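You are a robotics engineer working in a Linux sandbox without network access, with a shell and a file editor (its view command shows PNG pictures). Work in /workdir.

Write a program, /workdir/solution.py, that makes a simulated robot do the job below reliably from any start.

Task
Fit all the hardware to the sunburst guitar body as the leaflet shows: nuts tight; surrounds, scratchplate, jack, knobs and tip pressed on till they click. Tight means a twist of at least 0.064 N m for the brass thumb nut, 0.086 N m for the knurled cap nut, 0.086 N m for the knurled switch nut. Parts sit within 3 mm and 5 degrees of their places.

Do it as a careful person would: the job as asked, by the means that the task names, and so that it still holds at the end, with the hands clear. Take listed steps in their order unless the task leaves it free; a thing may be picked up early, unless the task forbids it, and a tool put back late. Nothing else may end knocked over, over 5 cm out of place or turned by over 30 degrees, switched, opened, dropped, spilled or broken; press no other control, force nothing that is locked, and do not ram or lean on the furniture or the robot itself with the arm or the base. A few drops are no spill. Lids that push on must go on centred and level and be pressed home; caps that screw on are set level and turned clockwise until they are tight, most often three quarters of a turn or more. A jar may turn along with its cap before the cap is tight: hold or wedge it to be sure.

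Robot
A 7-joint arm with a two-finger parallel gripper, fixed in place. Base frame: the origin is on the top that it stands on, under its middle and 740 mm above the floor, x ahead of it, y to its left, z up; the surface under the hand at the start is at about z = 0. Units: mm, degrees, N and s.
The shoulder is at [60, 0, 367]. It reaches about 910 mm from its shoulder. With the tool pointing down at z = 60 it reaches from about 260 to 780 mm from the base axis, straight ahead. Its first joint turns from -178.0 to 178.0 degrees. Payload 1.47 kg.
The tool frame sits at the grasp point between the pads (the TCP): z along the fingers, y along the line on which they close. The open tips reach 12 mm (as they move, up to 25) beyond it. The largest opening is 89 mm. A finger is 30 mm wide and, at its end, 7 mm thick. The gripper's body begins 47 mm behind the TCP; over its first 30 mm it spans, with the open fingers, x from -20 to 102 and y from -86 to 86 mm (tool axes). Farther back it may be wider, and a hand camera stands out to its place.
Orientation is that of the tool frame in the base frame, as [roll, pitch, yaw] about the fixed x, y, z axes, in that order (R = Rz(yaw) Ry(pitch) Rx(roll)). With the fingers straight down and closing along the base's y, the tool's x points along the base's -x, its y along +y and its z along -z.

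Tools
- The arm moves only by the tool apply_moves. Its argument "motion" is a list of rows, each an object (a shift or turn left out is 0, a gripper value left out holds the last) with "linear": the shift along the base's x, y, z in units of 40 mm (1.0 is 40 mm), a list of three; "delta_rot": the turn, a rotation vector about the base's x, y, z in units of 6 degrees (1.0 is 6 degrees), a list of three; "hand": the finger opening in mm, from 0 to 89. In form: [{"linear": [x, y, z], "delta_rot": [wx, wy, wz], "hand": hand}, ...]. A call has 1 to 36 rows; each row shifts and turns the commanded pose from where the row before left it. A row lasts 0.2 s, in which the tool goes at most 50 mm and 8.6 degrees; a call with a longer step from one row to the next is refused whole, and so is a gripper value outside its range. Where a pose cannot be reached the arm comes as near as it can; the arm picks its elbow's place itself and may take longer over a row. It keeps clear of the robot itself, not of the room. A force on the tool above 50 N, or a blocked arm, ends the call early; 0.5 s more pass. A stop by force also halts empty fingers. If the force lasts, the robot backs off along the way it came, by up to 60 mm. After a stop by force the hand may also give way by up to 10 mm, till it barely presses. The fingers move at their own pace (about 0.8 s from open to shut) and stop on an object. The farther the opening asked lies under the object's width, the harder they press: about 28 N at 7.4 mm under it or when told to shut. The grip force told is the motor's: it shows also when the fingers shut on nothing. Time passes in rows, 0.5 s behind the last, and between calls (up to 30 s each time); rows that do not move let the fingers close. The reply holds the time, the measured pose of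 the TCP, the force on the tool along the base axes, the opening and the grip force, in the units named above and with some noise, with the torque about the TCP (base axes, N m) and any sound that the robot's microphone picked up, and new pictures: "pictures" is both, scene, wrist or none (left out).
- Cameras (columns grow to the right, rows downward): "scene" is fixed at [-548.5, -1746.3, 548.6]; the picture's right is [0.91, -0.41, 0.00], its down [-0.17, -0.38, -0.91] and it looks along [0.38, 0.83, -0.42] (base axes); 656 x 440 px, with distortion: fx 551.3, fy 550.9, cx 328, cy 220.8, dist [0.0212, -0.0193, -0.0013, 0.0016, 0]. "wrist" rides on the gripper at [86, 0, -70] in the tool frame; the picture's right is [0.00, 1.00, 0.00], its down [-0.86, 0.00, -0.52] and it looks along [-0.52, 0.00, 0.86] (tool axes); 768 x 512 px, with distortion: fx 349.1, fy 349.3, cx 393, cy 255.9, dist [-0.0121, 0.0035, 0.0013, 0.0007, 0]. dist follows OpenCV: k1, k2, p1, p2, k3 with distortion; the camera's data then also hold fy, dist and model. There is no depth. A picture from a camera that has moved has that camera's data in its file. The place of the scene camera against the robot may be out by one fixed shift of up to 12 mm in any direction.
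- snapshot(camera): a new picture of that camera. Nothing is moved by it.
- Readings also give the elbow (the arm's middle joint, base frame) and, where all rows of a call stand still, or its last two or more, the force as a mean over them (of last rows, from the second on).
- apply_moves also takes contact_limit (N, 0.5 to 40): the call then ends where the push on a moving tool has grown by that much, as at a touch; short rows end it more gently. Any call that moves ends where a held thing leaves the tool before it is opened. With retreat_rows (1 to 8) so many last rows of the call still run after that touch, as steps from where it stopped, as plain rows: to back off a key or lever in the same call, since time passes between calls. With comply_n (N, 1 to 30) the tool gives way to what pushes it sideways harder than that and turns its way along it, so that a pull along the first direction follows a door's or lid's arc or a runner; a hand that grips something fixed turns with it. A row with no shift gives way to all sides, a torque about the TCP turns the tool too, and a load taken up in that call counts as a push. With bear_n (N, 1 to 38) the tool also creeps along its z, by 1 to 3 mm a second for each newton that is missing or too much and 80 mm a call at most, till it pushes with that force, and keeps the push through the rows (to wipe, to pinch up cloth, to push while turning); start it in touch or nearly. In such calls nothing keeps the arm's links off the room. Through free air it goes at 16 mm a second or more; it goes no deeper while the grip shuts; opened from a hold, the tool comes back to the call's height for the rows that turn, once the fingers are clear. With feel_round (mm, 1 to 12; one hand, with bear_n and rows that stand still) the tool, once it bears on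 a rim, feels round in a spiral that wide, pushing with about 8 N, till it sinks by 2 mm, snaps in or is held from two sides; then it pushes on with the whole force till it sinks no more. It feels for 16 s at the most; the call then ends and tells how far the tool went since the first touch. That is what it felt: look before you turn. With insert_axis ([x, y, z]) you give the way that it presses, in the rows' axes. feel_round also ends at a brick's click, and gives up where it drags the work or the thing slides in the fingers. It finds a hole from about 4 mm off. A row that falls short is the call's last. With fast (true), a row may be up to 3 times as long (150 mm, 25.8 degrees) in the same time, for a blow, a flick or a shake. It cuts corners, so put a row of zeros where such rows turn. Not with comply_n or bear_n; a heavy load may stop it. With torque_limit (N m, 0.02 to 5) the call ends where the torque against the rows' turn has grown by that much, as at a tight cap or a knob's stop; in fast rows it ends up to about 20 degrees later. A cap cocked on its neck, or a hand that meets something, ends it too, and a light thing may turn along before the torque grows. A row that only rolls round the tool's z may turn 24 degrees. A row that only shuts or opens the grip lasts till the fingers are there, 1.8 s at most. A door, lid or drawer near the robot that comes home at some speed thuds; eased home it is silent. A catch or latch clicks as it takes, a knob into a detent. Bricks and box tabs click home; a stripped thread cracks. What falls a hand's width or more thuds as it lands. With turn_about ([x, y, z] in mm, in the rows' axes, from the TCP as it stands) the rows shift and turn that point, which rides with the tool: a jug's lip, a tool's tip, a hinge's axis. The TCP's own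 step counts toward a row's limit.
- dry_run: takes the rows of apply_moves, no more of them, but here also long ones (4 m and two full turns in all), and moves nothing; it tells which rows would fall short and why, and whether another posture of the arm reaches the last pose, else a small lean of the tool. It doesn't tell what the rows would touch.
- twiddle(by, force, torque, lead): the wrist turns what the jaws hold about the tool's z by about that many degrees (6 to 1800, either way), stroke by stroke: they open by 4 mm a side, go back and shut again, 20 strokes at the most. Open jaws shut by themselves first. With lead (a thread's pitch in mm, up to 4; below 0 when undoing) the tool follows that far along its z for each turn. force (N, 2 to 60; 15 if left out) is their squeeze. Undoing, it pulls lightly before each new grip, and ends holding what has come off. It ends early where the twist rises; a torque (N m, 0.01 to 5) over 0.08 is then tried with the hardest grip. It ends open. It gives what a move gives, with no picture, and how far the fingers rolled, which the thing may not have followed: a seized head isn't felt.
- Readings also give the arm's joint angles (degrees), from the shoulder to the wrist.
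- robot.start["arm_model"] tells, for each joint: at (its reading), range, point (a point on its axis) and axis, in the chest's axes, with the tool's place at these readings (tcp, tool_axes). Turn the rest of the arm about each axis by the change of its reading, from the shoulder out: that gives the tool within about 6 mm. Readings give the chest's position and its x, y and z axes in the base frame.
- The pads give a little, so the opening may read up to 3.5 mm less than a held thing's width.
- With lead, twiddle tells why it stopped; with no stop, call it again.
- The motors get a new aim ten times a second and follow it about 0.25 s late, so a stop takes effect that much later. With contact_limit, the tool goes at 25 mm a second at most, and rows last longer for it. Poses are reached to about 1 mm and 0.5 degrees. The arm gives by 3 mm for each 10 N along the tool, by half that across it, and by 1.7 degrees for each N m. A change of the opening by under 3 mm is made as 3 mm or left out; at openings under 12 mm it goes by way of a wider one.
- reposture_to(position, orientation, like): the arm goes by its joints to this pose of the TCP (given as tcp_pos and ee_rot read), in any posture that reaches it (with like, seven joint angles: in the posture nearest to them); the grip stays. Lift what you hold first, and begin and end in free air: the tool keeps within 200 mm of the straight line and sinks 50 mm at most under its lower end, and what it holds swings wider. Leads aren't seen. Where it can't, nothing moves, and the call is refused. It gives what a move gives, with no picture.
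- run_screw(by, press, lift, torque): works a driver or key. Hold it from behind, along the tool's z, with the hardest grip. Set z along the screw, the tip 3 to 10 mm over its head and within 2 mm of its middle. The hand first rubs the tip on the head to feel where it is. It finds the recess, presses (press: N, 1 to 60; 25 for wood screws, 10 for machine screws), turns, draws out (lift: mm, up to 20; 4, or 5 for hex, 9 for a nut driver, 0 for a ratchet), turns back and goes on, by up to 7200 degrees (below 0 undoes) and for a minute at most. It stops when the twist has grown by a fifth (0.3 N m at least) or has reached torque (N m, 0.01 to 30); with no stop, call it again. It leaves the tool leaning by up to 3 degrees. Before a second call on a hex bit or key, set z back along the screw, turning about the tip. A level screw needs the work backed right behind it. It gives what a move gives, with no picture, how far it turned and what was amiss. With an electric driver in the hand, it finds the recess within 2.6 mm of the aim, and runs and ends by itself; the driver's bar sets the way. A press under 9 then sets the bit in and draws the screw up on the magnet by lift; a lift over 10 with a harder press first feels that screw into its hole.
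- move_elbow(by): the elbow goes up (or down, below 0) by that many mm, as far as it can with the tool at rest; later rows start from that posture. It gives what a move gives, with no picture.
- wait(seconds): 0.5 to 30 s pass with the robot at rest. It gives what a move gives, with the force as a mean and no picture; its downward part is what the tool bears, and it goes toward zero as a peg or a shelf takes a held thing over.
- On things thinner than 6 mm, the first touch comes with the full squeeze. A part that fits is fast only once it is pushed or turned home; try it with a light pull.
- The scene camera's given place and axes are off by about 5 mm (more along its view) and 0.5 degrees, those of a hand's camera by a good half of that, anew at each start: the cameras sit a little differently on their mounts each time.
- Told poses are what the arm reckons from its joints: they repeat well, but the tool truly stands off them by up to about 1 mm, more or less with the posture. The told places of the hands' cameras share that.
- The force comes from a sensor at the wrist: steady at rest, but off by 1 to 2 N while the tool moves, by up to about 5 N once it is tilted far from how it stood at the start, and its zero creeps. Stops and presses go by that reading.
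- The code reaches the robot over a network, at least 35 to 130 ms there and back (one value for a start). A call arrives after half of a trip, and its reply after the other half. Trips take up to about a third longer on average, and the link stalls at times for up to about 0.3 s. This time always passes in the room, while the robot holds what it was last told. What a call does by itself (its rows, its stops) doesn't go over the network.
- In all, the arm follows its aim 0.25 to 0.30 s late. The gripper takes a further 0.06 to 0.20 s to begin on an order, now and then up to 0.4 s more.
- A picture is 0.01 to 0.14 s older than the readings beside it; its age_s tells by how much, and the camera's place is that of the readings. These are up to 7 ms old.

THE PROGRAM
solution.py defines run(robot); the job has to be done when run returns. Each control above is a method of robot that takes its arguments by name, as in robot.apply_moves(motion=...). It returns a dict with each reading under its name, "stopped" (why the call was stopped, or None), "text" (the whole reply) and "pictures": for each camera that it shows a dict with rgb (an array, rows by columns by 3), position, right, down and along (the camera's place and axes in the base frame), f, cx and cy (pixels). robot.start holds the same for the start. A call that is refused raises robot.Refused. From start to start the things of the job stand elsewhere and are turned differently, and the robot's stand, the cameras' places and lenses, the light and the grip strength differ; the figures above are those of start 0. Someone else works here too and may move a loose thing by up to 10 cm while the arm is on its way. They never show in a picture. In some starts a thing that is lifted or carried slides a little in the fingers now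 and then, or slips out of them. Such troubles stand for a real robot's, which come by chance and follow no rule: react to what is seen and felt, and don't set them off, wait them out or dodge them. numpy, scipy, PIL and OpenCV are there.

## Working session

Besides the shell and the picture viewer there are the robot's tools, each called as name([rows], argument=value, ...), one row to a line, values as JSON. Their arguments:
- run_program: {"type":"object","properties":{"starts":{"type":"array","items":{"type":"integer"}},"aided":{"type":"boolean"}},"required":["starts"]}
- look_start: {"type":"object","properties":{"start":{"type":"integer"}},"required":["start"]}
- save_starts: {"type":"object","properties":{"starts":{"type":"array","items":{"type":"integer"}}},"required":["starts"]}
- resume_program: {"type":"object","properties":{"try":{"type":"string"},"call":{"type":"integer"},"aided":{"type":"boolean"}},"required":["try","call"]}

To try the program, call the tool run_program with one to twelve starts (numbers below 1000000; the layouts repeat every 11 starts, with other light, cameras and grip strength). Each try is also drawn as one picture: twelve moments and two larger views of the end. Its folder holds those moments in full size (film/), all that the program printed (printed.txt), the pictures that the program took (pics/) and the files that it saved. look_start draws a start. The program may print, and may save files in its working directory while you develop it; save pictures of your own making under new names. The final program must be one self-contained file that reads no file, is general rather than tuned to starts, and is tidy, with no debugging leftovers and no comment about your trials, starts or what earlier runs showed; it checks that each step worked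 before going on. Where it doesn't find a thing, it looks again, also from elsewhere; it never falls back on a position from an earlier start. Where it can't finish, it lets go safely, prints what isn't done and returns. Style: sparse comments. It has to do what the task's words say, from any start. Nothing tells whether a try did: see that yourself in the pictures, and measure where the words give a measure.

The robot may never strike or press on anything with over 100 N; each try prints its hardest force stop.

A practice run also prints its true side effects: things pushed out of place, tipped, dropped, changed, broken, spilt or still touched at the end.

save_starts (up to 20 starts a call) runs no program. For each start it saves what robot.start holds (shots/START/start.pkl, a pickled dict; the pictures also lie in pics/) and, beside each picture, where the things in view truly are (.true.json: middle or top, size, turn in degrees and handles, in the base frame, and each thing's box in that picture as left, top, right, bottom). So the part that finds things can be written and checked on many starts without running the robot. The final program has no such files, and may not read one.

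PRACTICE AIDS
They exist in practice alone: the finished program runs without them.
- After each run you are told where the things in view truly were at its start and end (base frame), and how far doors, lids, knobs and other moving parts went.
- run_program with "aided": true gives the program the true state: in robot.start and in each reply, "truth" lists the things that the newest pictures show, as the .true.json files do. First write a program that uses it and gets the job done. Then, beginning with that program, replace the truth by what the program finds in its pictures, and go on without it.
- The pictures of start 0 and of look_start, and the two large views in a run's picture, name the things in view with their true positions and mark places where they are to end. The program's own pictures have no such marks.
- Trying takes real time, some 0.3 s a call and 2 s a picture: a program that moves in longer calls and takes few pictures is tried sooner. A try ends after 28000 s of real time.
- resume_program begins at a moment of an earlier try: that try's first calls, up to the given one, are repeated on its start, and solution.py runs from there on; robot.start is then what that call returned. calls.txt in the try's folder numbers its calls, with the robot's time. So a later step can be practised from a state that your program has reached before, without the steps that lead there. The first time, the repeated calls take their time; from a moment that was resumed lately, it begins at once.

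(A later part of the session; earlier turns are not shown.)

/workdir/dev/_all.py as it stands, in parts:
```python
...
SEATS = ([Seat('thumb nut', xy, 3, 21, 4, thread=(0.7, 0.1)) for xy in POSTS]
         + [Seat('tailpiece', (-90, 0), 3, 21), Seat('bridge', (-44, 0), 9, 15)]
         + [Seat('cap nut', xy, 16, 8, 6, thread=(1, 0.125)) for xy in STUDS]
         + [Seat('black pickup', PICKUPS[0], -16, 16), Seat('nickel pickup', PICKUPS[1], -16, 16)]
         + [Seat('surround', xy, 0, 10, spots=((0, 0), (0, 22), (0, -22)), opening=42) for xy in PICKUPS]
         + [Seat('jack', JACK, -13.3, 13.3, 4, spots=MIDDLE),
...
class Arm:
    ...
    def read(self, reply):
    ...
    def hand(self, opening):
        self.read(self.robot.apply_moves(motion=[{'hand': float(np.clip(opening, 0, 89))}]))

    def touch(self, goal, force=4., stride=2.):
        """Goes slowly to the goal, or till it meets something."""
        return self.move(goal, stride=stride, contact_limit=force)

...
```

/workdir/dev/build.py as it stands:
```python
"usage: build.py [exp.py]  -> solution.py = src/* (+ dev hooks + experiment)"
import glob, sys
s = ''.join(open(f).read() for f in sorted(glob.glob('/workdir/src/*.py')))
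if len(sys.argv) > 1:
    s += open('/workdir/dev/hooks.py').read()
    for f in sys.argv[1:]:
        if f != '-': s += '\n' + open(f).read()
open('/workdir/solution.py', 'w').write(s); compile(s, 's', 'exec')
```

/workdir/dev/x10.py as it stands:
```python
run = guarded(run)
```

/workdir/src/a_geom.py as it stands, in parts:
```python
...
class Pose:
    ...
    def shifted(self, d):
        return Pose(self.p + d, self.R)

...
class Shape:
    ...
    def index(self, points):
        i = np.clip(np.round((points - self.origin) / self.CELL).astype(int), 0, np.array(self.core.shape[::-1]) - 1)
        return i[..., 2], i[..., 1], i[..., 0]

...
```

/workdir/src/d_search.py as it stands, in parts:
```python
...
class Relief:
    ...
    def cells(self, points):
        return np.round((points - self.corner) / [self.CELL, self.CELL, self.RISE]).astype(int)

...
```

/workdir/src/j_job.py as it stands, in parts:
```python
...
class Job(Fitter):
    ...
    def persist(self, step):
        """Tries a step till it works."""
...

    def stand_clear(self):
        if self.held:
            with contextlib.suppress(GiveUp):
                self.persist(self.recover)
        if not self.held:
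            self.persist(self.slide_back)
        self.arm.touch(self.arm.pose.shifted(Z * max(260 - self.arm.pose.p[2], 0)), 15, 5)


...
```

```bash
cd /workdir && cat src/h_grips.py src/d_search.py
```

```text
# ---------------------------------------------------------------- choosing grips

LEANS = (-34, 70)


class Grip:
    """The tool's pose in a part's frame. A skew grip turns the part by that much as it closes.

    Where the part is to be laid down anew, lean tells how to hold the tool then.
    """

    def __init__(self, tool, opening, bite, cost, lean, skew):
        self.tool, self.opening, self.bite, self.cost, self.lean, self.skew = tool, opening, bite, cost, lean, skew

    def on(self, part):
        tool = part.pose @ self.tool
        pivot = Pose(tool([0, 0, reach(self.opening)]))
        return pivot @ Pose(R=turn(Z, self.skew)) @ pivot.inv() @ tool


class Way:
    """Poses that lead from free air to a goal, the joint angles for the first, and the opening that there is room for."""

    def __init__(self, poses, joints, opening):
        self.poses, self.joints, self.opening, self.top, self.goal = poses, joints, opening, poses[0], poses[-1]


def finger_room(tool, boxes, cloud):
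    """The fingers' gap to anything, and their gap to what stands beside them."""
    points = tool.local(cloud)
    points = points[(np.abs(points - [0, 0, 5]) < [30, boxes[:, 1, 1].max() + 12, 40]).all(1)]
    return min(box_gap(points, boxes), tool(box_corners(boxes))[:, 2].min()), box_gap(points - 5 * tool.R[2], boxes)


def layings(part, pitch, lean):
    """Leans of the tool for laying down a part that is gripped at this pitch, with their costs; upright is best."""
    aims = [(pitch, min(part.kind.topple / 2, 20), 0)]
    if part.pose.tilt > 135:
        aims += [(wrap(pitch + quarter), 12, 12) for quarter in (90, -90)]
    options = [(np.clip(aim + off * slack, *LEANS), aim, slack, cost) for aim, slack, cost in aims for off in (0, 0.6, -0.6)]
    return [(laid, cost + 5 * abs(aim - laid) / slack + abs(laid) / 30) for laid, aim, slack, cost in options
            if abs(aim - laid) <= slack] + [(lean, 25)]


def holds(part, side, pitch, lean, plain):
    """Places of the pads on the part at this turn of the tool, the firmest first: (cost, tool, bite, lean for laying)."""
    kind, band, found = part.kind, part.kind.band, []
    middle, tip, R = band.line.mean(0), reach(band.width), pointing(side, pitch)
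    depths = middle[2] - np.arange(kind.tips[0], kind.tips[1] + 0.1, 0.75) if plain else np.arange(-5.25, 11, 1.25)
    corners = box_corners(finger_boxes(band.width))
    lays = [(0, 0)] if plain else layings(part, pitch, lean)
    ups = vec(*[pointing(0, laid)[2] for laid, _ in lays])
    for offset, depth in itertools.product([0] if plain else (0, -4, 4, -8, 8, -12, 12), depths):
        tool = Pose(middle + R @ (-offset, 0, depth - tip), R)
        line = tool.local(band.line)
        bites = (tip - line[:, 2])[(np.abs(line[:, 0]) < 13.5) & (line[:, 2] < tip - 0.2)]
        length = len(bites) * norm(band.line[1] - band.line[0])
        if length > 1 and bites.max() > min(2.5, 0.6 * norm(band.line[-1] - band.line[0])):
            falls = np.zeros(1) if plain else (tool.local(part.shape.points) @ ups.T).min(0) - (corners @ ups.T).min(0)
            costs = [(cost + 0.6 * max(fall + 1, 0), laid) for (laid, cost), fall in zip(lays, falls) if fall < (2 if kind.topple < 40 else 7)]
            if costs:
                cost, laid = min(costs)
                found.append((cost - 0.7 * min(length, 7) - min(bites.max(), 5) + 0.15 * abs(offset), tool, bites.max(), laid))
    return sorted(found, key=lambda hold: hold[0])


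def grips(part, cloud, plain):
    """Yields grips with room for the fingers, the best first. Plain grips are square to the part."""
    band, queue, order = part.kind.band, [], itertools.count()
    cloud = cloud[np.linalg.norm(cloud - part.centre, axis=1) < part.shape.radius + 70]
    slides = {band.slide * share * side for share in (0, 0.5, 1) + (1.4, 1.8) * (not plain) for side in (1, -1)}
    skews = (0, 12, -12, 24, -24, 36, -36) if part.kind.period and not plain else (0,)
    for side, pitch in itertools.product(band.sides, [0] if plain else range(-180, 180, 5 if 50 < part.pose.tilt < 130 else 10)):
        R = part.pose.R @ pointing(side, pitch)
        yaw, lean = facing(R)
        if LEANS[0] - 1 < lean < LEANS[1] + 1 and abs(R[2, 1]) < 0.26:
            options = holds(part, side, pitch, lean, plain)
            for slide, skew in itertools.product(slides, skews) if options else ():
                base = abs(wrap(yaw - azimuth(part.centre))) / 70 + abs(lean) / 30 + 12 * abs(R[2, 1]) + 0.08 * abs(slide) + 0.4 * abs(skew)
                heapq.heappush(queue, (base + options[0][0], next(order), base, options, turn(Z, side) @ X * slide, skew))
    while queue:
        _, _, base, options, *place = heapq.heappop(queue)
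        if isinstance(options, Grip):
            yield options
            continue
        (shift, skew), best = place, None
        span = band.width / math.cos(math.radians(skew)) + 30 * math.tan(math.radians(abs(skew)))
        for cost, tool, bite, laid in options:
            if best and base + cost > best.cost:
                break
            for margin, extra in ((4.5, 0), (2.5, 3)):
                grip = Grip(tool.shifted(shift), span + 2 * margin, bite, base + cost + extra, laid, skew)
                if grip.opening < 89:
                    gap, beside = finger_room(grip.on(part), finger_boxes(grip.opening, band.width), cloud)
                    grip.cost += 1.5 * max(4 - beside, 0)
                    if gap > 0.55 and beside > 1.2 and (not best or grip.cost < best.cost):
                        best = grip
        if best:
            heapq.heappush(queue, (best.cost, next(order), 0, best))


class Planner(Scout):
    def way_down(self, tool, opening, cloud, margin=4., detours=False):
        """The way to the tool's pose: straight down or, with detours, in from one side; None if there is none."""
        boxes, bulk = hand_boxes(opening), self.bulk()
        high = cloud[cloud[:, 2] > tool.p[2] + 8]

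        def free(pose):
            return (min(box_gap(pose.local(cloud), boxes), pose(box_corners(boxes))[:, 2].min()) > margin
                    and self.hand_gap(pose, opening, high, -20) > margin)

        if not free(tool) or self.stance(tool) is None:
            return None
        asides = [turn(Z, azimuth(tool.p) + side) @ X * far for far in (25, 55) for side in (0, 45, -45, 90, -90, 135, -135, 180)]
        for aside in [0 * X] + asides * detours:
            rises = (rise for rise in range(55, 200, 15) if self.hand_gap(tool.shifted(aside + Z * rise), opening, bulk) > 24)
            poses = [tool.shifted(aside + Z * next(rises, 90)), tool]
            if aside.any():
                poses[1:1] = tool.shifted(aside + Z * 28), tool.shifted(Z * 28)
            if all(free(a.shifted((b.p - a.p) * share)) for a, b in zip(poses, poses[1:]) for share in (0, 0.25, 0.5, 0.75)):
                joints = self.stance(*poses)
                if joints is not None:
                    return Way(poses, joints, opening)
        return None

    def way_to_seat(self, seat, tool, body=None):
        """The way that brings a part to its seat, in the best of its turns. The tool's pose is given in the part's frame."""
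        body, kind = body or self.body, seat.kind
        place, opening = body @ seat.place, kind.band.width + (4 if kind.name == 'battery' else 9)
        cloud, options = self.cloud(place.p, 330, body=body), []
        boxes = finger_boxes(opening, kind.band.width)
        for spin in range(0, 360, kind.period or 15):
            goal = Pose(place.p + Z * seat.drop, place.R @ turn(Z, spin)) @ tool
            sweep = [Pose(goal.p, turn(Z, a) @ goal.R) for a in np.unique(np.linspace(-1.1, 1.1, 5) * seat.sweep)]
            beside = min(finger_room(pose, boxes, cloud)[1] for pose in sweep)
            if beside > 1.2:
                options.append((abs(wrap(facing(goal.R)[0] - azimuth(place.p))) / 50 + max(5 - beside, 0), goal, sweep))
        with self.holding(Part(kind, tool.inv())):
            for _, goal, sweep in sorted(options, key=lambda option: option[0]):
                way = self.way_down(goal, opening, cloud)
                if way and all(self.hand_gap(pose, opening, self.fixed, -20) > 5 and self.stance(pose) is not None for pose in sweep):
                    return way
        return None

    def way_to_press(self, point, opening, body=None):
        """The way that sets the fingertips on that point of the guitar; open fingers stand in line with the neck."""
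        body = body or self.body
        cloud = self.cloud(point, 330, body=body)
        yaws = body.yaw + np.arange(90, 450, 180 if opening else 30)
        for yaw in sorted(yaws, key=lambda yaw: abs(wrap(yaw - azimuth(point)))):
            way = self.way_down(Pose(point + Z * reach(opening), pointing(yaw)), opening, cloud)
            if way:
                return way
        return None

    def picks(self, part, plain):
        """Yields grips on the part, the best first, each with the way to it."""
        cloud = self.cloud(part.centre, 330, part)
        for grip in grips(part, cloud, plain) if part.pose.tilt < 1 or not plain else ():
            way = self.way_down(grip.on(part), grip.opening, cloud, detours=True)
            if way:
                yield grip, way

    def clear_spots(self, part):
        """Free places on the bench that the arm reaches with ease, the nearest first."""
        spots = plane(self.frame, (-410, 520), (-370, 240), 0, 20).reshape(-1, 3)
        radius = np.linalg.norm((spots - SHOULDER)[:, :2], axis=1)
        spots = spots[(radius > 280) & (radius < 600) & [abs(azimuth(spot)) < 112 for spot in spots]]
        cloud = np.vstack([self.cloud(SHOULDER, 800, part)] + [self.frame(level(inside(area, 8), 0)) for area in (LEADS, LANE)])
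        room = cKDTree(cloud[:, :2]).query(spots[:, :2])[0] - part.shape.radius
        cost = np.linalg.norm(spots - part.centre, axis=1) + 12 * np.maximum(55 - room, 0)
        return [spots[n] for n in np.argsort(cost) if room[n] > 28]

    def way_to_spot(self, part, held, lean):
        """The way for laying the part down on a free place. Held is its pose in the tool's frame."""
        width = part.kind.band.width
        with self.holding(Part(part.kind, held)):
            for spot in self.clear_spots(part)[:80:4]:
                cloud = self.cloud(spot, 330, part)
                for roll in (90, -90, 45, -45, 0, 135, -135):
                    tool = Pose(R=pointing(azimuth(spot) + roll, lean))
                    laid = Part(part.kind, tool @ held)
                    lowest = min(laid.foot, tool(box_corners(finger_boxes(width)))[:, 2].min())
                    way = self.way_down(tool.shifted(spot - laid.centre * [1, 1, 0] - Z * lowest), width + 18, cloud, 6)
                    if way:
                        return way
        return None

    def riders(self, part):
        """The loose parts that lie on this one."""
        return [other for other in self.loose if other is not part and other.centre[2] > part.centre[2]
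                and sum(part.shape.holds(part.pose.local(other.skin - Z * depth)).sum() for depth in (2, 4, 6, 9, 12)) > 8]

    def neighbours(self, part):
        tree = cKDTree(part.skin[:, :2])
        gaps = [(tree.query(other.skin[:, :2])[0].min(), other) for other in self.loose if other is not part]
        return [other for gap, other in sorted(gaps, key=lambda pair: pair[0]) if gap < 25]

    def plan_shift(self, part):
        """A grip, and the way to it, with which the part can be laid down elsewhere."""
        return next(((grip, way) for grip, way in self.picks(part, False) if self.way_to_spot(part, grip.tool.inv(), grip.lean)), None)


# ---------------------------------------------------------------- finding the loose parts

class Part:
    def __init__(self, kind, pose, shape=None):
        self.kind, self.shape, self.pose = kind, shape or kind.shape, pose
        self.score = self.merit = 0.

    @property
    def centre(self):
        return self.pose(self.shape.centre)

    @property
    def skin(self):
        return self.pose(self.shape.skin)

    @property
    def foot(self):
        return self.pose(self.shape.points)[:, 2].min()


def nearest_views(views, point, count=4):
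    seeing = [view for view in views if view.clearance(view.project(point)) > 8 * view.scale(point)]
    return sorted(seeing, key=lambda view: norm(view.pose.p - point))[:count]


def cues(points, views, white):
    """For each cue, the share of the points' looks that show it. White is the bench's own colour."""
    found = [np.zeros((0, 4))]
    for view, chosen in zip(views, points):
        pixels = view.project(chosen)
        pixels = pixels[view.clearance(pixels) > 2]
        if len(pixels):
            colour = view.sample(pixels[None], view.rgb)[0] + 5.
            red, green, blue = np.log(colour / white).T
            found.append(np.c_[blue - green < -0.33, blue - green > 0.45, red - green > 0.19, colour[:, 1] < 0.45 * view.grey])
    found = np.vstack(found)
    return dict(zip(('warm', 'blue', 'red', 'dark'), found.sum(0) / max(len(found), 1)))


def off_colour(part, views, white):
    shape, points = part.shape, []
    for view in views:
        way = unit(part.pose.local(view.pose.p) - shape.flesh)
        facing = shape.holds(shape.flesh - 2 * way) | shape.holds(shape.flesh - way)
        facing &= ~shape.holds(shape.flesh[:, None] + way[:, None] * shape.MARCH[:, None]).any(1)
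        points.append(part.pose(shape.flesh[facing]))
    shares = cues(points, views, white)
    return sum(max(low - shares[cue], shares[cue] - high, 0) for cue, (low, high) in part.kind.tints.items())


def overlap(a, b):
    """The larger share of either thing that lies within the other."""
    if norm(a.centre - b.centre) > a.shape.radius + b.shape.radius or not len(b.shape.bulk):
        return 0.
    return max(p.shape.covers(p.pose.local(q.pose(q.shape.bulk))).mean() for p, q in ((a, b), (b, a)))


class Relief:
    """The pictures' edges laid over each other on level planes, where a true edge lines up at its own height."""
    CELL, RISE, BORDER = 1.5, 2.5, 42

    def __init__(self, views, frame, x_range, y_range, supports=9):
        self.supports, layers = supports, supports + 12
        pad = vec(-1, 1) * self.BORDER * self.CELL
        self.grid = plane(frame, x_range + pad, y_range + pad, 0, self.CELL)
        self.frame, self.corner = frame, frame.local(self.grid[0, 0])
        self.open = np.ones(np.array(self.grid.shape[:2]) - 2 * self.BORDER, np.uint8)
        field = np.zeros((layers,) + self.grid.shape[:2], np.complex64)
        total = np.full(field.shape, 1e-3, np.float32)
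        for view in views:
            offset = self.grid[::8, ::8] - view.pose.p
            nearness = (200 / np.linalg.norm(offset, axis=2)) ** 4 * (view.clearance(view.project(self.grid[::8, ::8])) > 0)
            rows, columns = np.nonzero(nearness > 0.04)
            if len(rows) < 4:
                continue
            window = np.s_[rows.min() * 8:rows.max() * 8 + 8, columns.min() * 8:columns.max() * 8 + 8]
            grid = self.grid[window]
            weight = (200 / np.maximum(np.linalg.norm(grid - view.pose.p, axis=2), 170)) ** 4
            low, high = (view.project(grid + Z * z).astype(np.float32) for z in (0, self.RISE * layers))
            depth = view.pose.local(grid)[..., 2:].astype(np.float32)
            top = view.pose.local(grid + Z * self.RISE * layers)[..., 2:].astype(np.float32)
            for k in range(layers):
                share = k / layers
                pixels = low + (high - low) * (share * top / (share * top + (1 - share) * depth))
                sheet = view.sample(pixels)
                dx, dy = (cv2.Sobel(sheet, -1, i, 1 - i, scale=1 / 8) for i in (1, 0))
                xx, yy, xy = (cv2.transform(a * b, np.ones((1, 3), np.float32)) for a, b in ((dx, dx), (dy, dy), (dx, dy)))
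                clear = weight * (view.sample(pixels, view.margin) > 4)
                field[k][window] += (yy - xx - 2j * xy) * (clear / (xx + yy + 9 ** 2))
                total[k][window] += clear
        field /= total
        self.answers = [(np.clip((field * np.exp(-2j * math.pi * o / 8)).real, 0, 1) * 255).astype(np.uint8) for o in range(8)]

    def cells(self, points):
        return np.round((points - self.corner) / [self.CELL, self.CELL, self.RISE]).astype(int)

    def erase(self, thing):
        """Takes out the edges that a known thing accounts for."""
        i, j, k = self.cells(self.frame.local(thing.pose(thing.shape.points))).T
        for answer in self.answers:
            for a, b, c in zip(np.maximum(k - 1, 0), j - 1, i - 1):
                answer[a:a + 3, b:b + 3, c:c + 3] = 0

    def bar(self, outline, outside=False):
        corners = self.cells(self.frame.local(outline))[:, :2] - self.BORDER
        self.open &= cv2.fillPoly(np.zeros_like(self.open), [corners.astype(np.int32)], 1) == outside

    def respond(self, shape, R):
        """How well the shape, so turned, matches at each place and support; also where its origin then lies."""
        eyes = [R.T @ turn(Z, side) @ vec(130, 0, 300) for side in (45, 135, 225, 315)]
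        points, tangents = (np.vstack(arrays) @ R.T for arrays in zip(*[shape.edges(eye) for eye in eyes]))
        origin = -(R @ shape.centre * [1, 1, 0] + Z * (shape.points @ R.T)[:, 2].min())
        chosen = np.random.default_rng(0).permutation(np.nonzero(np.abs(tangents[:, 2]) < 0.6)[0])[:50 + int(shape.radius)]
        cells = np.round((points[chosen] + origin) / [self.CELL, self.CELL, self.RISE]).astype(int) + [self.BORDER, self.BORDER, 0]
        ways = np.round(np.arctan2(tangents[chosen, 1], tangents[chosen, 0]) * 8 / math.pi).astype(int) % 8
        rows, columns = self.open.shape
        total = np.zeros((self.supports, rows, columns), np.uint16)
        for (i, j, k), way in zip(cells, ways):
            total += self.answers[way][k:k + self.supports, j:j + rows, i:i + columns]
        return total, len(ways) * 255, origin

    def propose(self, shape, turns, count):
        """The best places of the shape, in any of these turns."""
        found = []
        for R in turns:
            total, full, origin = self.respond(shape, R)
            best = total.max(0) * self.open
            rows, columns = np.nonzero((best == cv2.dilate(best, np.ones((5, 5)))) & (best > 0.15 * full))
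            for n in np.argsort(-best[rows, columns].astype(int))[:count]:
                j, i = rows[n], columns[n]
                spot = self.grid[j + self.BORDER, i + self.BORDER] + Z * self.RISE * total[:, j, i].argmax()
                found.append((best[j, i] / full, spot, Pose(spot + self.frame.R @ origin, self.frame.R @ R)))
        kept = []
        for guess in sorted(found, key=lambda guess: -guess[0]):
            if len(kept) < count and all(norm((guess[1] - other[1])[:2]) > 4 for other in kept):
                kept.append(guess)
        return [guess[2] for guess in kept]


def turns(kind, tilt):
    if kind.period:
        return [turn(Z, yaw) for yaw in range(0, kind.period, 5)]
    return [turn(Z, side) @ turn(Y, tilt) for side in range(0, 360, 360 if tilt % 180 == 0 else 45 if tilt < 45 else 15)]


def refine(part, views, loose, spans=(5, 4, 3, 2, 2), others=()):
    """Fits the part to the pictures; unless it is loose it keeps its tilt."""
    if part.kind.period:
        spins = np.eye(3) if loose else [Z]
    else:
        spins = part.pose.R.T[:2] if loose else np.zeros((0, 3))
    free = np.vstack([np.eye(6)[:3], np.c_[np.zeros((len(spins), 3)), spins]])
    part.pose, part.score = fit(part.shape, part.pose, views, spans, free, others, (0.05,) * 3 + (0.02,) * 3)
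    return part


def polish(part, views):
    """Fits a part afresh from many starts. A round one counts as level unless a tilt fits clearly better."""
    kind, centre = part.kind, part.centre
    if kind.period:
        starts = [(part.pose.shifted(part.pose.R @ step), False) for step in (0 * X, 4 * X, -4 * X, 5 * Y, -5 * Y)]
    else:
        slopes = [(heading(part.pose.axis), part.pose.tilt)]
        for tilt in kind.tilts:
            slopes += [(0, tilt)] if tilt % 180 == 0 else itertools.product(range(0, 360, 60 if tilt < 45 else 30), (tilt - 8, tilt + 7))
        ways = [(turn(Z, side) @ turn(Y, tilt), 1 < tilt < 179) for side, tilt in slopes]
        starts = [(Pose(centre - R @ part.shape.centre, R), loose) for R, loose in ways]
    guesses = [(refine(Part(kind, pose), views, loose, (8, 6, 4)), loose) for pose, loose in starts]
    guesses.sort(key=lambda guess: -guess[0].score - (not guess[1]))
    guesses = [(refine(guess, views, loose, (4, 3, 2, 2)), loose) for guess, loose in guesses[:8]]
    best = max(guesses, key=lambda guess: guess[0].score * (7 < guess[0].pose.tilt < 173 if guess[1] else 1.12))[0]
    if not kind.period:
        best.pose.R = turn(Z, heading(best.pose.axis)) @ turn(Y, best.pose.tilt)
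    return best


def appraise(part, views, white):
    """A part's merit grows with the share and the length of its edges that are found, in the right colours."""
    length = np.mean([view.outline(part.shape, part.pose)[3].sum() for view in views] or [0]) * part.shape.spacing
    part.merit = (part.score - 0.2 - off_colour(part, views, white)) * length ** 0.3
    return part


def scan(relief, views, white, wanted, known, floor):
    """Finds the wanted kinds, the plainest first. No part lies within another, nor above the floor without a bearer."""
    wanted, found = list(wanted), []

    def free(part, most):
        return all(overlap(part, other) < most for other in known + found)

    def borne(part):
        return part.foot < floor + 6 or any(other.shape.covers(other.pose.local(part.skin - Z * depth)).any()
                                            for other in known + found if other.shape in (TRAY, SCRATCHPLATE) for depth in (1.5, 4))

    for thing in known:
        relief.erase(thing)
    for least in (1.3, 0.7, 0.15):
        guesses = []
        for kind in dict.fromkeys(wanted):
            for tilt in kind.tilts:
                likely = (Part(kind, pose) for pose in relief.propose(kind.shape, turns(kind, tilt), 50))
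                likely = (part for part in likely if free(part, 0.35)
                          and off_colour(part, nearest_views(views, part.centre), white) < 0.25)
                for part in itertools.islice(likely, 4 * wanted.count(kind) + 4):
                    near = nearest_views(views, part.centre)
                    appraise(refine(part, near, tilt % 180 != 0), near, white)
                    part.merit -= 0.08 * (tilt != 0) + 0.4 * (tilt > 45 and kind.tints is PALE)
                    guesses.append(part)
        for part in sorted(guesses, key=lambda part: -part.merit):
            if part.merit > least + 0.7 * (not borne(part)) and part.kind in wanted and free(part, 0.2):
                wanted.remove(part.kind)
                found.append(part)
                relief.erase(part)
    return found
```

```bash
cd /workdir && python3 - <<'E'
p='src/j_job.py'; s=open(p).read()
a=s.index("    def stand_clear(self):")
s=s[:a]+'''    def let_go(self):
        """Lays down what is still held: on a free place or, failing that, right below the hand."""
        if self.held:
            with contextlib.suppress(GiveUp):
                self.persist(self.recover)
        if self.held:
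            self.arm.touch(self.arm.pose.shifted(-Z * self.arm.pose.p[2]), 3)
            self.arm.hand(self.arm.width + 18)
            self.held = None

    def stand_clear(self):
        self.arm.touch(self.arm.pose.shifted(Z * max(260 - self.arm.pose.p[2], 0)), 15, 5)


def run(robot):
    job = Job(Arm(robot))
    for stage in (job.work, job.let_go, lambda: job.persist(job.slide_back), job.stand_clear):
        try:
            stage()
        except (GiveUp, Setback, robot.Refused) as reason:
            print(f'Stopped: {reason}.')
    undone = [seat.kind.name for seat in SEATS[len(job.fitted):]]
    print('Not fitted: ' + ', '.join(undone) + '.' if undone else 'All the hardware is fitted.')
'''
open(p,'w').write(s)
E
sed -n 1,40p src/a_geom.py; python3 dev/build.py dev/x10.py; df -h /workdir | tail -1; du -sh runs
```

```text
"""Fits the hardware to the sunburst guitar body, in the leaflet's order."""
import contextlib
import functools
import heapq
import itertools
import math
import re

import cv2
import numpy as np
from scipy import ndimage
from scipy.optimize import least_squares
from scipy.spatial import cKDTree
from scipy.spatial.transform import Rotation

X, Y, Z = np.eye(3)


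class GiveUp(Exception):
    """The job can't be finished."""


class Setback(Exception):
    """One attempt at a step has failed."""


class OutOfReach(Setback):
    """The robot is in its own way at a part's place."""


# ---------------------------------------------------------------- geometry

def vec(*values):
    return np.array(values, float)


def unit(v):
    return v / np.maximum(np.linalg.norm(v, axis=-1, keepdims=True), 1e-9)


/dev/vda        252G  3.3G   78G   5% /
2.0G	runs
```

```bash
cd /workdir && cat dev/t_stock.py | head -30; cat dev/lib.py | head -70; free -m; tail -5 runs/029_start0/out.txt; cat runs/029_start0/printed.txt | head
```

```text
exec(open('/workdir/dev/lib.py').read())
import sys
cv2.setNumThreads(1)
for s in map(int,sys.argv[1:]):
    t0=time.time()
    V,G=survey(s); V=V[6:]; a=fake_arm(s); b=Planner(a); b.settle(G); b.survey=lambda o:list(V); b.look_round=lambda *a:[]; a.hand=lambda w:0
    b.take_stock(); A=[polish(p,nearest_views(V,p.centre,5)) for p in b.loose]; T=truth_parts(s); o=[]
    pickle.dump(([(p.kind.name,p.pose.p,p.pose.R,p.merit) for p in A],b.tray.pose.p,b.tray.pose.R,b.white),open(f'/workdir/dev/found{s}.pkl','wb'))
    for p in A:
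        t=min([t for t in T if t['kind']==p.kind.name],key=lambda t:norm(vec(*t['centre'])-p.centre)); d=norm(vec(*t['centre'])-p.centre)
        if d>4.5 or abs(t['tilt']-p.pose.tilt)>7 or p.score<0.35: o.append(f"{p.kind.name} d{d:.1f} t{p.pose.tilt:.0f}/{t['tilt']} f{p.score:.2f}")
    print(s,len(A),f'{time.time()-t0:.0f}s',' | '.join(o))
import glob, pickle, json, time, os
_src = ''.join(open(f).read() for f in sorted(glob.glob('/workdir/src/*.py')))
_src=_src.replace('self.spacing, solids = spacing, list(solids)','self.solids=solids; self.spacing, solids = spacing, list(solids); self._h=hollows; self._l=list(lines)+([(cone[1],circle(cone[3]))] if cone else [])')
open('/workdir/dev/_all.py','w').write(_src)
exec(compile(_src, '/workdir/dev/_all.py', 'exec'))
def load(path, mount=np.zeros(6)):
    L = pickle.load(open(path, 'rb'))
    return L, [View(l['pic'], l.get('width', 88.8), mount) for l in L]
def vw(l):
    pic=dict(l['pic'])
    if pic['rgb'].ndim<3: pic['rgb']=cv2.imdecode(pic['rgb'],1)
    v=View(pic,l['width'],l['mount']); v.l=l; v.arm=Pose(l['p'],l['R']); v.body=l.get('body') and Pose(*l['body']); return v
def rlog(r): return pickle.load(open(glob.glob(f'/workdir/runs/{r}*/log.pkl')[0],'rb'))
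def crop(view, centre, half_mm, size=300, items=(), label=''):
    uv = view.project(centre); k = size / 2 / (half_mm * view.scale(centre))
    M = np.array([[k, 0, size / 2 - k * uv[0]], [0, k, size / 2 - k * uv[1]]])
    im = cv2.warpAffine(view.rgb[:, :, ::-1].copy(), M, (size, size), flags=cv2.INTER_CUBIC)
    for it in items:
        _, px, _, _ = view.outline(it[0], it[1])
        for p in px @ M[:, :2].T + M[:, 2]:
            cv2.circle(im, (int(p[0] * 16), int(p[1] * 16)), 12, it[2] if len(it) > 2 else (0, 255, 0), -1, cv2.LINE_AA, 4)
    if label: cv2.putText(im, label, (3, 14), 0, .45, (0, 255, 255), 1, cv2.LINE_AA)
    return im
def sheet(ims, cols, name='t'):
    ims = list(ims)
    while len(ims) % cols: ims.append(ims[0] * 0)
    cv2.imwrite(f'/workdir/pics/{name}.jpg', np.vstack([np.hstack(ims[i:i + cols]) for i in range(0, len(ims), cols)]), [1, 90])
np.set_printoptions(suppress=True, precision=2, linewidth=170)
def loadG(path):
    L, V = load(path); m, p, R = L[0]['G']
    for v in V: v.calibrate(m)
    return L, V, Pose(p, R)
def mosaic(V, G, ur, vr, z, cell, grid=100):
    P = plane(G, ur, vr, z - TOP, cell); best = np.zeros(P.shape[:2]); im = np.zeros(P.shape, 'u1')
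    for v in V:
        px = v.project(P); d = v.pose.p - P; w = np.minimum(v.clearance(px) / 10, 1) * (d[..., 2] / np.linalg.norm(d, axis=-1)) ** 2 / d[..., 2]
        m = w > best; im[m] = v.sample(px, v.rgb)[m]; best[m] = w[m]
    im = im[::-1, :, ::-1].copy()
    for u in range(math.ceil(ur[0] / grid) * grid, ur[1], grid):
        for w in range(math.ceil(vr[0] / grid) * grid, vr[1], grid):
            c = (int((u - ur[0]) / cell), int((vr[1] - w) / cell)); cv2.circle(im, c, 1, (0, 255, 0), -1)
            if w < vr[0] + grid: cv2.putText(im, str(u), c, 0, .4, (0, 255, 0))
            if u < ur[0] + grid: cv2.putText(im, str(w), c, 0, .4, (0, 255, 0))
    return im
exec(open('/workdir/dev/common.py').read())
def rims(shape, pose, views, span=3):
    "per rim: outward offset and height offset suggested by the pictures"
    hol = [(z, o) for z0, z1, o in shape._h for z in (z0, z1)]
    for kind, z, o in [('s', z, o) for z0, z1, o in shape.solids for z in (z0, z1)] + [('h',) + h for h in hol] + [('l',) + l for l in shape._l]:
        p, t = resample(o, 1.); p = np.c_[p, np.full(len(p), z)]; n = np.c_[t[:, 1], -t[:, 0], 0 * t[:, 0]]; t = np.c_[t, 0 * t[:, 0]]
        A, b, w = [], [], []
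        for v in views:
            way = unit(pose.local(v.pose.p) - p); seen = ~shape.holds(p[:, None] + way[:, None] * shape.MARCH[:, None]).any(1)
            px = v.project(pose(p)); seen &= v.clearance(px) > 2
            if seen.sum() < 3: continue
            nn = unit(v.project(pose(p + .1 * t)) - px)[:, ::-1] * [1, -1]
            off, wo = v.match(px[seen], nn[seen], span)
            A.append(np.c_[((v.project(pose(p + n)) - px) * nn).sum(1), ((v.project(pose(p + Z)) - px) * nn).sum(1)][seen]); b.append(off); w.append(wo)
        if not A: continue
        A, b, w = np.vstack(A), np.concatenate(b), np.concatenate(w); x = np.zeros(2)
        for _ in range(6):
            ww = w / (1 + ((b - A @ x) / .7) ** 2); x = np.linalg.solve(A.T @ (A * ww[:, None]) + np.eye(2), A.T @ (ww * b))
        print(f'   {kind} z={z} size={np.ptp(o,axis=0)} c={o.mean(0)} n={len(b)} worth={ww.mean():.2f} dr={x[0]:.2f} dz={x[1]:.2f}')
class FakeRobot:
    class Refused(Exception): pass
    def __init__(s, n=0):
        s.start = pickle.load(open(f'/workdir/shots/{n}/start.pkl', 'rb'))
def fake_arm(n=0):
    a = Arm(FakeRobot(n)); a.n = 0
    def jump(j, p): a.joints, a.pose, a.aim = j, p, p; a.n += 1; return True
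               total        used        free      shared  buff/cache   available
Mem:            3984         279        3779          13         100        3705
Swap:              0           0           0
  inspect v351 black knob [ 410.3 -228.6    7.5] t0 s0.62 [true-est [ 0.4 -0.5  0.5] t0]
  take black knob lean 0>0 roll 6 bite 7.8 w24.8 miss [-0.9  0.  -0. ]
  lay [ 410.9 -230.2    7.2] t0
  !! mount t5452 v352: the black knob does not lie right
real time 4424
Stopped: the black knob does not lie right.
Not fitted: black knob, tip.
```

```bash
cd /workdir && cat src/b_vision.py; python3 -c "import numpy; print(numpy.__version__)"; ls -la runs/029_start0 | head -20
```

```text
# ---------------------------------------------------------------- pictures

SHOULDER = vec(60, 0, 367)
MAST = vec(-102, 168)
STAND_BLOCKS = [prism(70, 102, box(275, 345, 2.5, 42.5), 5), prism(0, 70, circle(120), 8),
                prism(102, 460, circle(72, 60, 0), 15), prism(102, 600, circle(32, *MAST), 15)]


def reach(width):
    """How far the fingertips stand beyond the TCP at this opening."""
    return math.sqrt(55 ** 2 - (width / 2 - 8.9) ** 2) - 30


def finger_blocks(width):
    """Corner points of the pad, knuckle and link of either finger, in the tool frame."""
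    tip, y = reach(width), width / 2
    pad = list(itertools.product((-15.5, 15.5), (y - 0.3, y + 7.3), (tip + 0.3, tip - 50)))
    knuckle = list(itertools.product((-15.5, 15.5), (y, y + 13), (tip - 18, tip - 60)))
    link = list(itertools.product((-19, 19), (y + 3, y + 21), (tip - 42, tip - 60)))
    link += list(itertools.product((-19, 19), (15, y + 48), (-62, -70)))
    return [vec(*block) * [1, side, 1] for block in (pad, knuckle, link) for side in (1, -1)]


class View:
    """One picture of the wrist camera. The mount is its correction: three shifts and three turns."""
    NOMINAL = Pose((86, 0, -70), vec((0, -0.8557, -0.5175), (1, 0, 0), (0, -0.5175, 0.8557)))

    def __init__(self, picture, width, mount):
        self.rgb, self.width = picture['rgb'], width
        self.size = vec(*self.rgb.shape[1::-1])
        self.focal = vec(picture['f'], picture.get('fy', picture['f']))
        self.middle = vec(picture['cx'], picture['cy'])
        self.lens = np.array(picture.get('dist', np.zeros(5)), float)
        u, _, v = np.linalg.svd(vec(picture['right'], picture['down'], picture['along']).T)
        self.told = Pose(picture['position'], u @ v)
        self.tool = self.told @ self.NOMINAL.inv()
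        self.image = cv2.GaussianBlur(np.sqrt(self.rgb.astype(np.float32) + 8) * 16, (0, 0), 0.8)
        self.grey = float(np.median(self.rgb[::4, ::4, 1])) + 5
        self.calibrate(mount)

    def calibrate(self, mount, mask=True):
        self.pose = self.told @ Pose(mount[:3], from_rotvec(mount[3:]))
        if mask:
            hidden = np.zeros(self.rgb.shape[:2], np.uint8)
            for block in [self.tool(block) for block in finger_blocks(self.width)] + STAND_BLOCKS:
                block = block[self.pose.local(block)[:, 2] > 20]
                if len(block) > 2:
                    cv2.fillConvexPoly(hidden, cv2.convexHull(self.project(block).astype(np.int32)), 1)
            hidden[-14:] = hidden[:2] = hidden[:, :2] = hidden[:, -2:] = 1
            self.margin = cv2.distanceTransform(1 - hidden, cv2.DIST_L2, 3)

    def project(self, points):
        q = self.pose.local(points)
        depth = np.maximum(q[..., 2], 1.)
        x, y = q[..., 0] / depth, q[..., 1] / depth
        k1, k2, p1, p2, k3 = self.lens
        r2 = np.minimum(x * x + y * y, 4)
        gain = 1 + r2 * (k1 + r2 * (k2 + r2 * k3))
        return np.stack([x * gain + 2 * p1 * x * y + p2 * (r2 + 2 * x * x),
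                         y * gain + p1 * (r2 + 2 * y * y) + 2 * p2 * x * y], -1) * self.focal + self.middle

    def clearance(self, pixels):
        """Distance in pixels from the fingers and from the picture's border."""
        i = np.clip(pixels + 0.5, 0, self.size - 1).astype(int)
        return self.margin[i[..., 1], i[..., 0]]

    def scale(self, point):
        """Pixels per millimetre at that point."""
        return self.focal[0] / max(self.pose.local(point)[2], 1.)

    def sample(self, pixels, image=None):
        pixels = pixels.astype(np.float32)
        return cv2.remap(self.image if image is None else image, pixels[..., 0], pixels[..., 1],
                         cv2.INTER_LINEAR, borderMode=cv2.BORDER_REPLICATE)

    def outline(self, shape, pose, others=()):
        """The shape's visible edge points in space and in the picture, with their normals there."""
        points, tangents = shape.edges(pose.local(self.pose.p))
        points, tangents = pose(points), tangents @ pose.R.T
        pixels = self.project(points)
        seen = self.clearance(pixels) > 2
        way = unit(self.pose.p - points)
        for other, at in others:
            offset = at(other.centre) - points
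            along = (offset * way).sum(1)
            near = seen & (np.linalg.norm(offset - along[:, None] * way, axis=1) < other.radius)
            if near.any():
                steps = np.maximum(along[near, None] + np.linspace(-1, 1, 40) * other.radius, 1.)
                seen[near] = ~other.holds(at.local(points[near, None] + way[near, None] * steps[..., None])).any(1)
        points, tangents, pixels = points[seen], tangents[seen], pixels[seen]
        run = (self.project(points + 0.1 * tangents) - pixels) * 10
        weights = np.minimum(np.linalg.norm(run, axis=1) / self.scale(pose.p), 1)
        return points, pixels, unit(run)[:, ::-1] * [1, -1], weights

    def match(self, pixels, normals, span):
        """For each point, the offset along its normal to the likeliest edge, and that edge's worth (0 to 1)."""
        steps = np.arange(-math.ceil(span) - 2, math.ceil(span) + 2.1, 0.5)
        line = pixels[:, None] + normals[:, None] * steps[:, None]
        side = normals[:, None, ::-1] * [1, -1]
        left, mid, right = self.sample(line - side), self.sample(line), self.sample(line + side)
        profile = (left + mid + right) / 3
        across = np.linalg.norm(profile[:, 3:] - profile[:, :-3], axis=2) / 1.5
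        along = np.linalg.norm(right - left, axis=2) / 2
        along = (along[:, 1:-2] + along[:, 2:-1]) / 2
        steps = steps[1:-2] + 0.25
        before, here, after = across[:, :-2], across[:, 1:-1], across[:, 2:]
        worth = here ** 2 / (here ** 2 + 3 * along[:, 1:-1] ** 2 + 4 ** 2)
        worth *= (here >= before) & (here > after) & (self.clearance(line[:, 2:-3]) > 1)
        offsets = steps[1:-1] + 0.25 * (after - before) / np.maximum(2 * here - before - after, 1e-3)
        offsets = np.where(worth > 0, offsets, 0)
        best = np.argmax(worth * (1 + here / 40) ** 0.5 * np.exp(-0.5 * (offsets / (0.6 * span)) ** 2), 1)
        rows = np.arange(len(best))
        return offsets[rows, best], worth[rows, best]


PLANAR = np.eye(6)[[0, 1, 5]]


def fit(shape, pose, views, spans=(6, 4, 3, 2, 2), free=np.eye(6), others=(), stiffness=(0.05,) * 6):
    """Moves a shape till its edges lie on those in the pictures; returns the pose and the share of edges found."""
    start, score = pose, 0.
    for span in spans:
        rows, errors, weights, total = [], [], [], 1e-6
        for view in views:
            points, pixels, normals, weight = view.outline(shape, pose, others)
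            if len(points) < 4:
                continue
            offsets, worth = view.match(pixels, normals, span)
            q = view.pose.local(points)
            slope = np.c_[normals, -(normals * q[:, :2]).sum(1) / q[:, 2]] * view.focal[0] / q[:, 2:]
            slope = slope @ view.pose.R.T
            rows.append(np.c_[slope, np.radians(np.cross(points - pose.p, slope))])
            errors.append(offsets)
            weights.append(weight * worth)
            total += weight.sum()
        if not rows:
            return pose, 0.
        rows, errors, weights = np.vstack(rows) @ free.T, np.concatenate(errors), np.concatenate(weights)
        gone = free @ np.r_[pose.p - start.p, rotvec(pose.R @ start.R.T)]
        spring = np.abs(free) @ np.asarray(stiffness, float)
        step = np.zeros(len(free))
        for _ in range(4):
            w = weights / (1 + ((errors - rows @ step) / (0.3 * span)) ** 2)
            step = np.linalg.solve(rows.T @ (rows * w[:, None]) + np.diag(spring + 0.3), rows.T @ (w * errors) - spring * gone)
        score = float((weights * np.exp(-0.5 * ((errors - rows @ step) / 0.8) ** 2)).sum() / total)
        pose = pose.nudged(step @ free)
    return pose, score
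2.3.5
total 165916
drwxr-xr-x  4 agent agent      4096 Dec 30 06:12 .
drwxr-xr-x 49 agent agent      4096 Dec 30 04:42 ..
-rw-r--r--  1 agent agent     52278 Jan  1  1970 calls.txt
-rw-r--r--  1 agent agent      7182 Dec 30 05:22 ck.pkl
drwxr-xr-x  2 agent agent      4096 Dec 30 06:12 film
-rw-r--r--  1 agent agent   1469167 Jan  1  1970 film.png
-rw-r--r--  1 agent agent 167933463 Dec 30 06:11 log.pkl
-rw-r--r--  1 agent agent     18288 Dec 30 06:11 out.txt
drwxr-xr-x  2 agent agent     32768 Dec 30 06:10 pics
-rw-r--r--  1 agent agent        73 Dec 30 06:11 printed.txt
-rw-r--r--  1 agent agent    236384 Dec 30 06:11 raw.txt
-rw-r--r--  1 agent agent    103049 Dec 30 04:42 solution.py
```

```bash
cd /workdir && python3 - <<'E'
p='src/d_search.py'; s=open(p).read()
old=s[s.index("        field /= total\n"):s.index("    def cells(self")]
new='''        field /= total
        self.answers = np.zeros((8,) + field.shape, np.uint8)
        for way, k in np.ndindex(8, layers):
            self.answers[way, k] = np.clip((field[k] * np.exp(-2j * math.pi * way / 8)).real, 0, 1) * 255

'''
s=s.replace(old,new); open(p,'w').write(s)
E
OMP_NUM_THREADS=1 python3 - <<'E'
import resource,sys,subprocess,time
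t=time.time()
subprocess.run(['python3','dev/t_stock.py','0'])
print(resource.getrusage(resource.RUSAGE_CHILDREN).ru_maxrss/1024,'MB',time.time()-t)
E
python3 dev/build.py dev/x10.py
```

```text
0 20 45s 
651.37890625 MB 46.64999032020569
```

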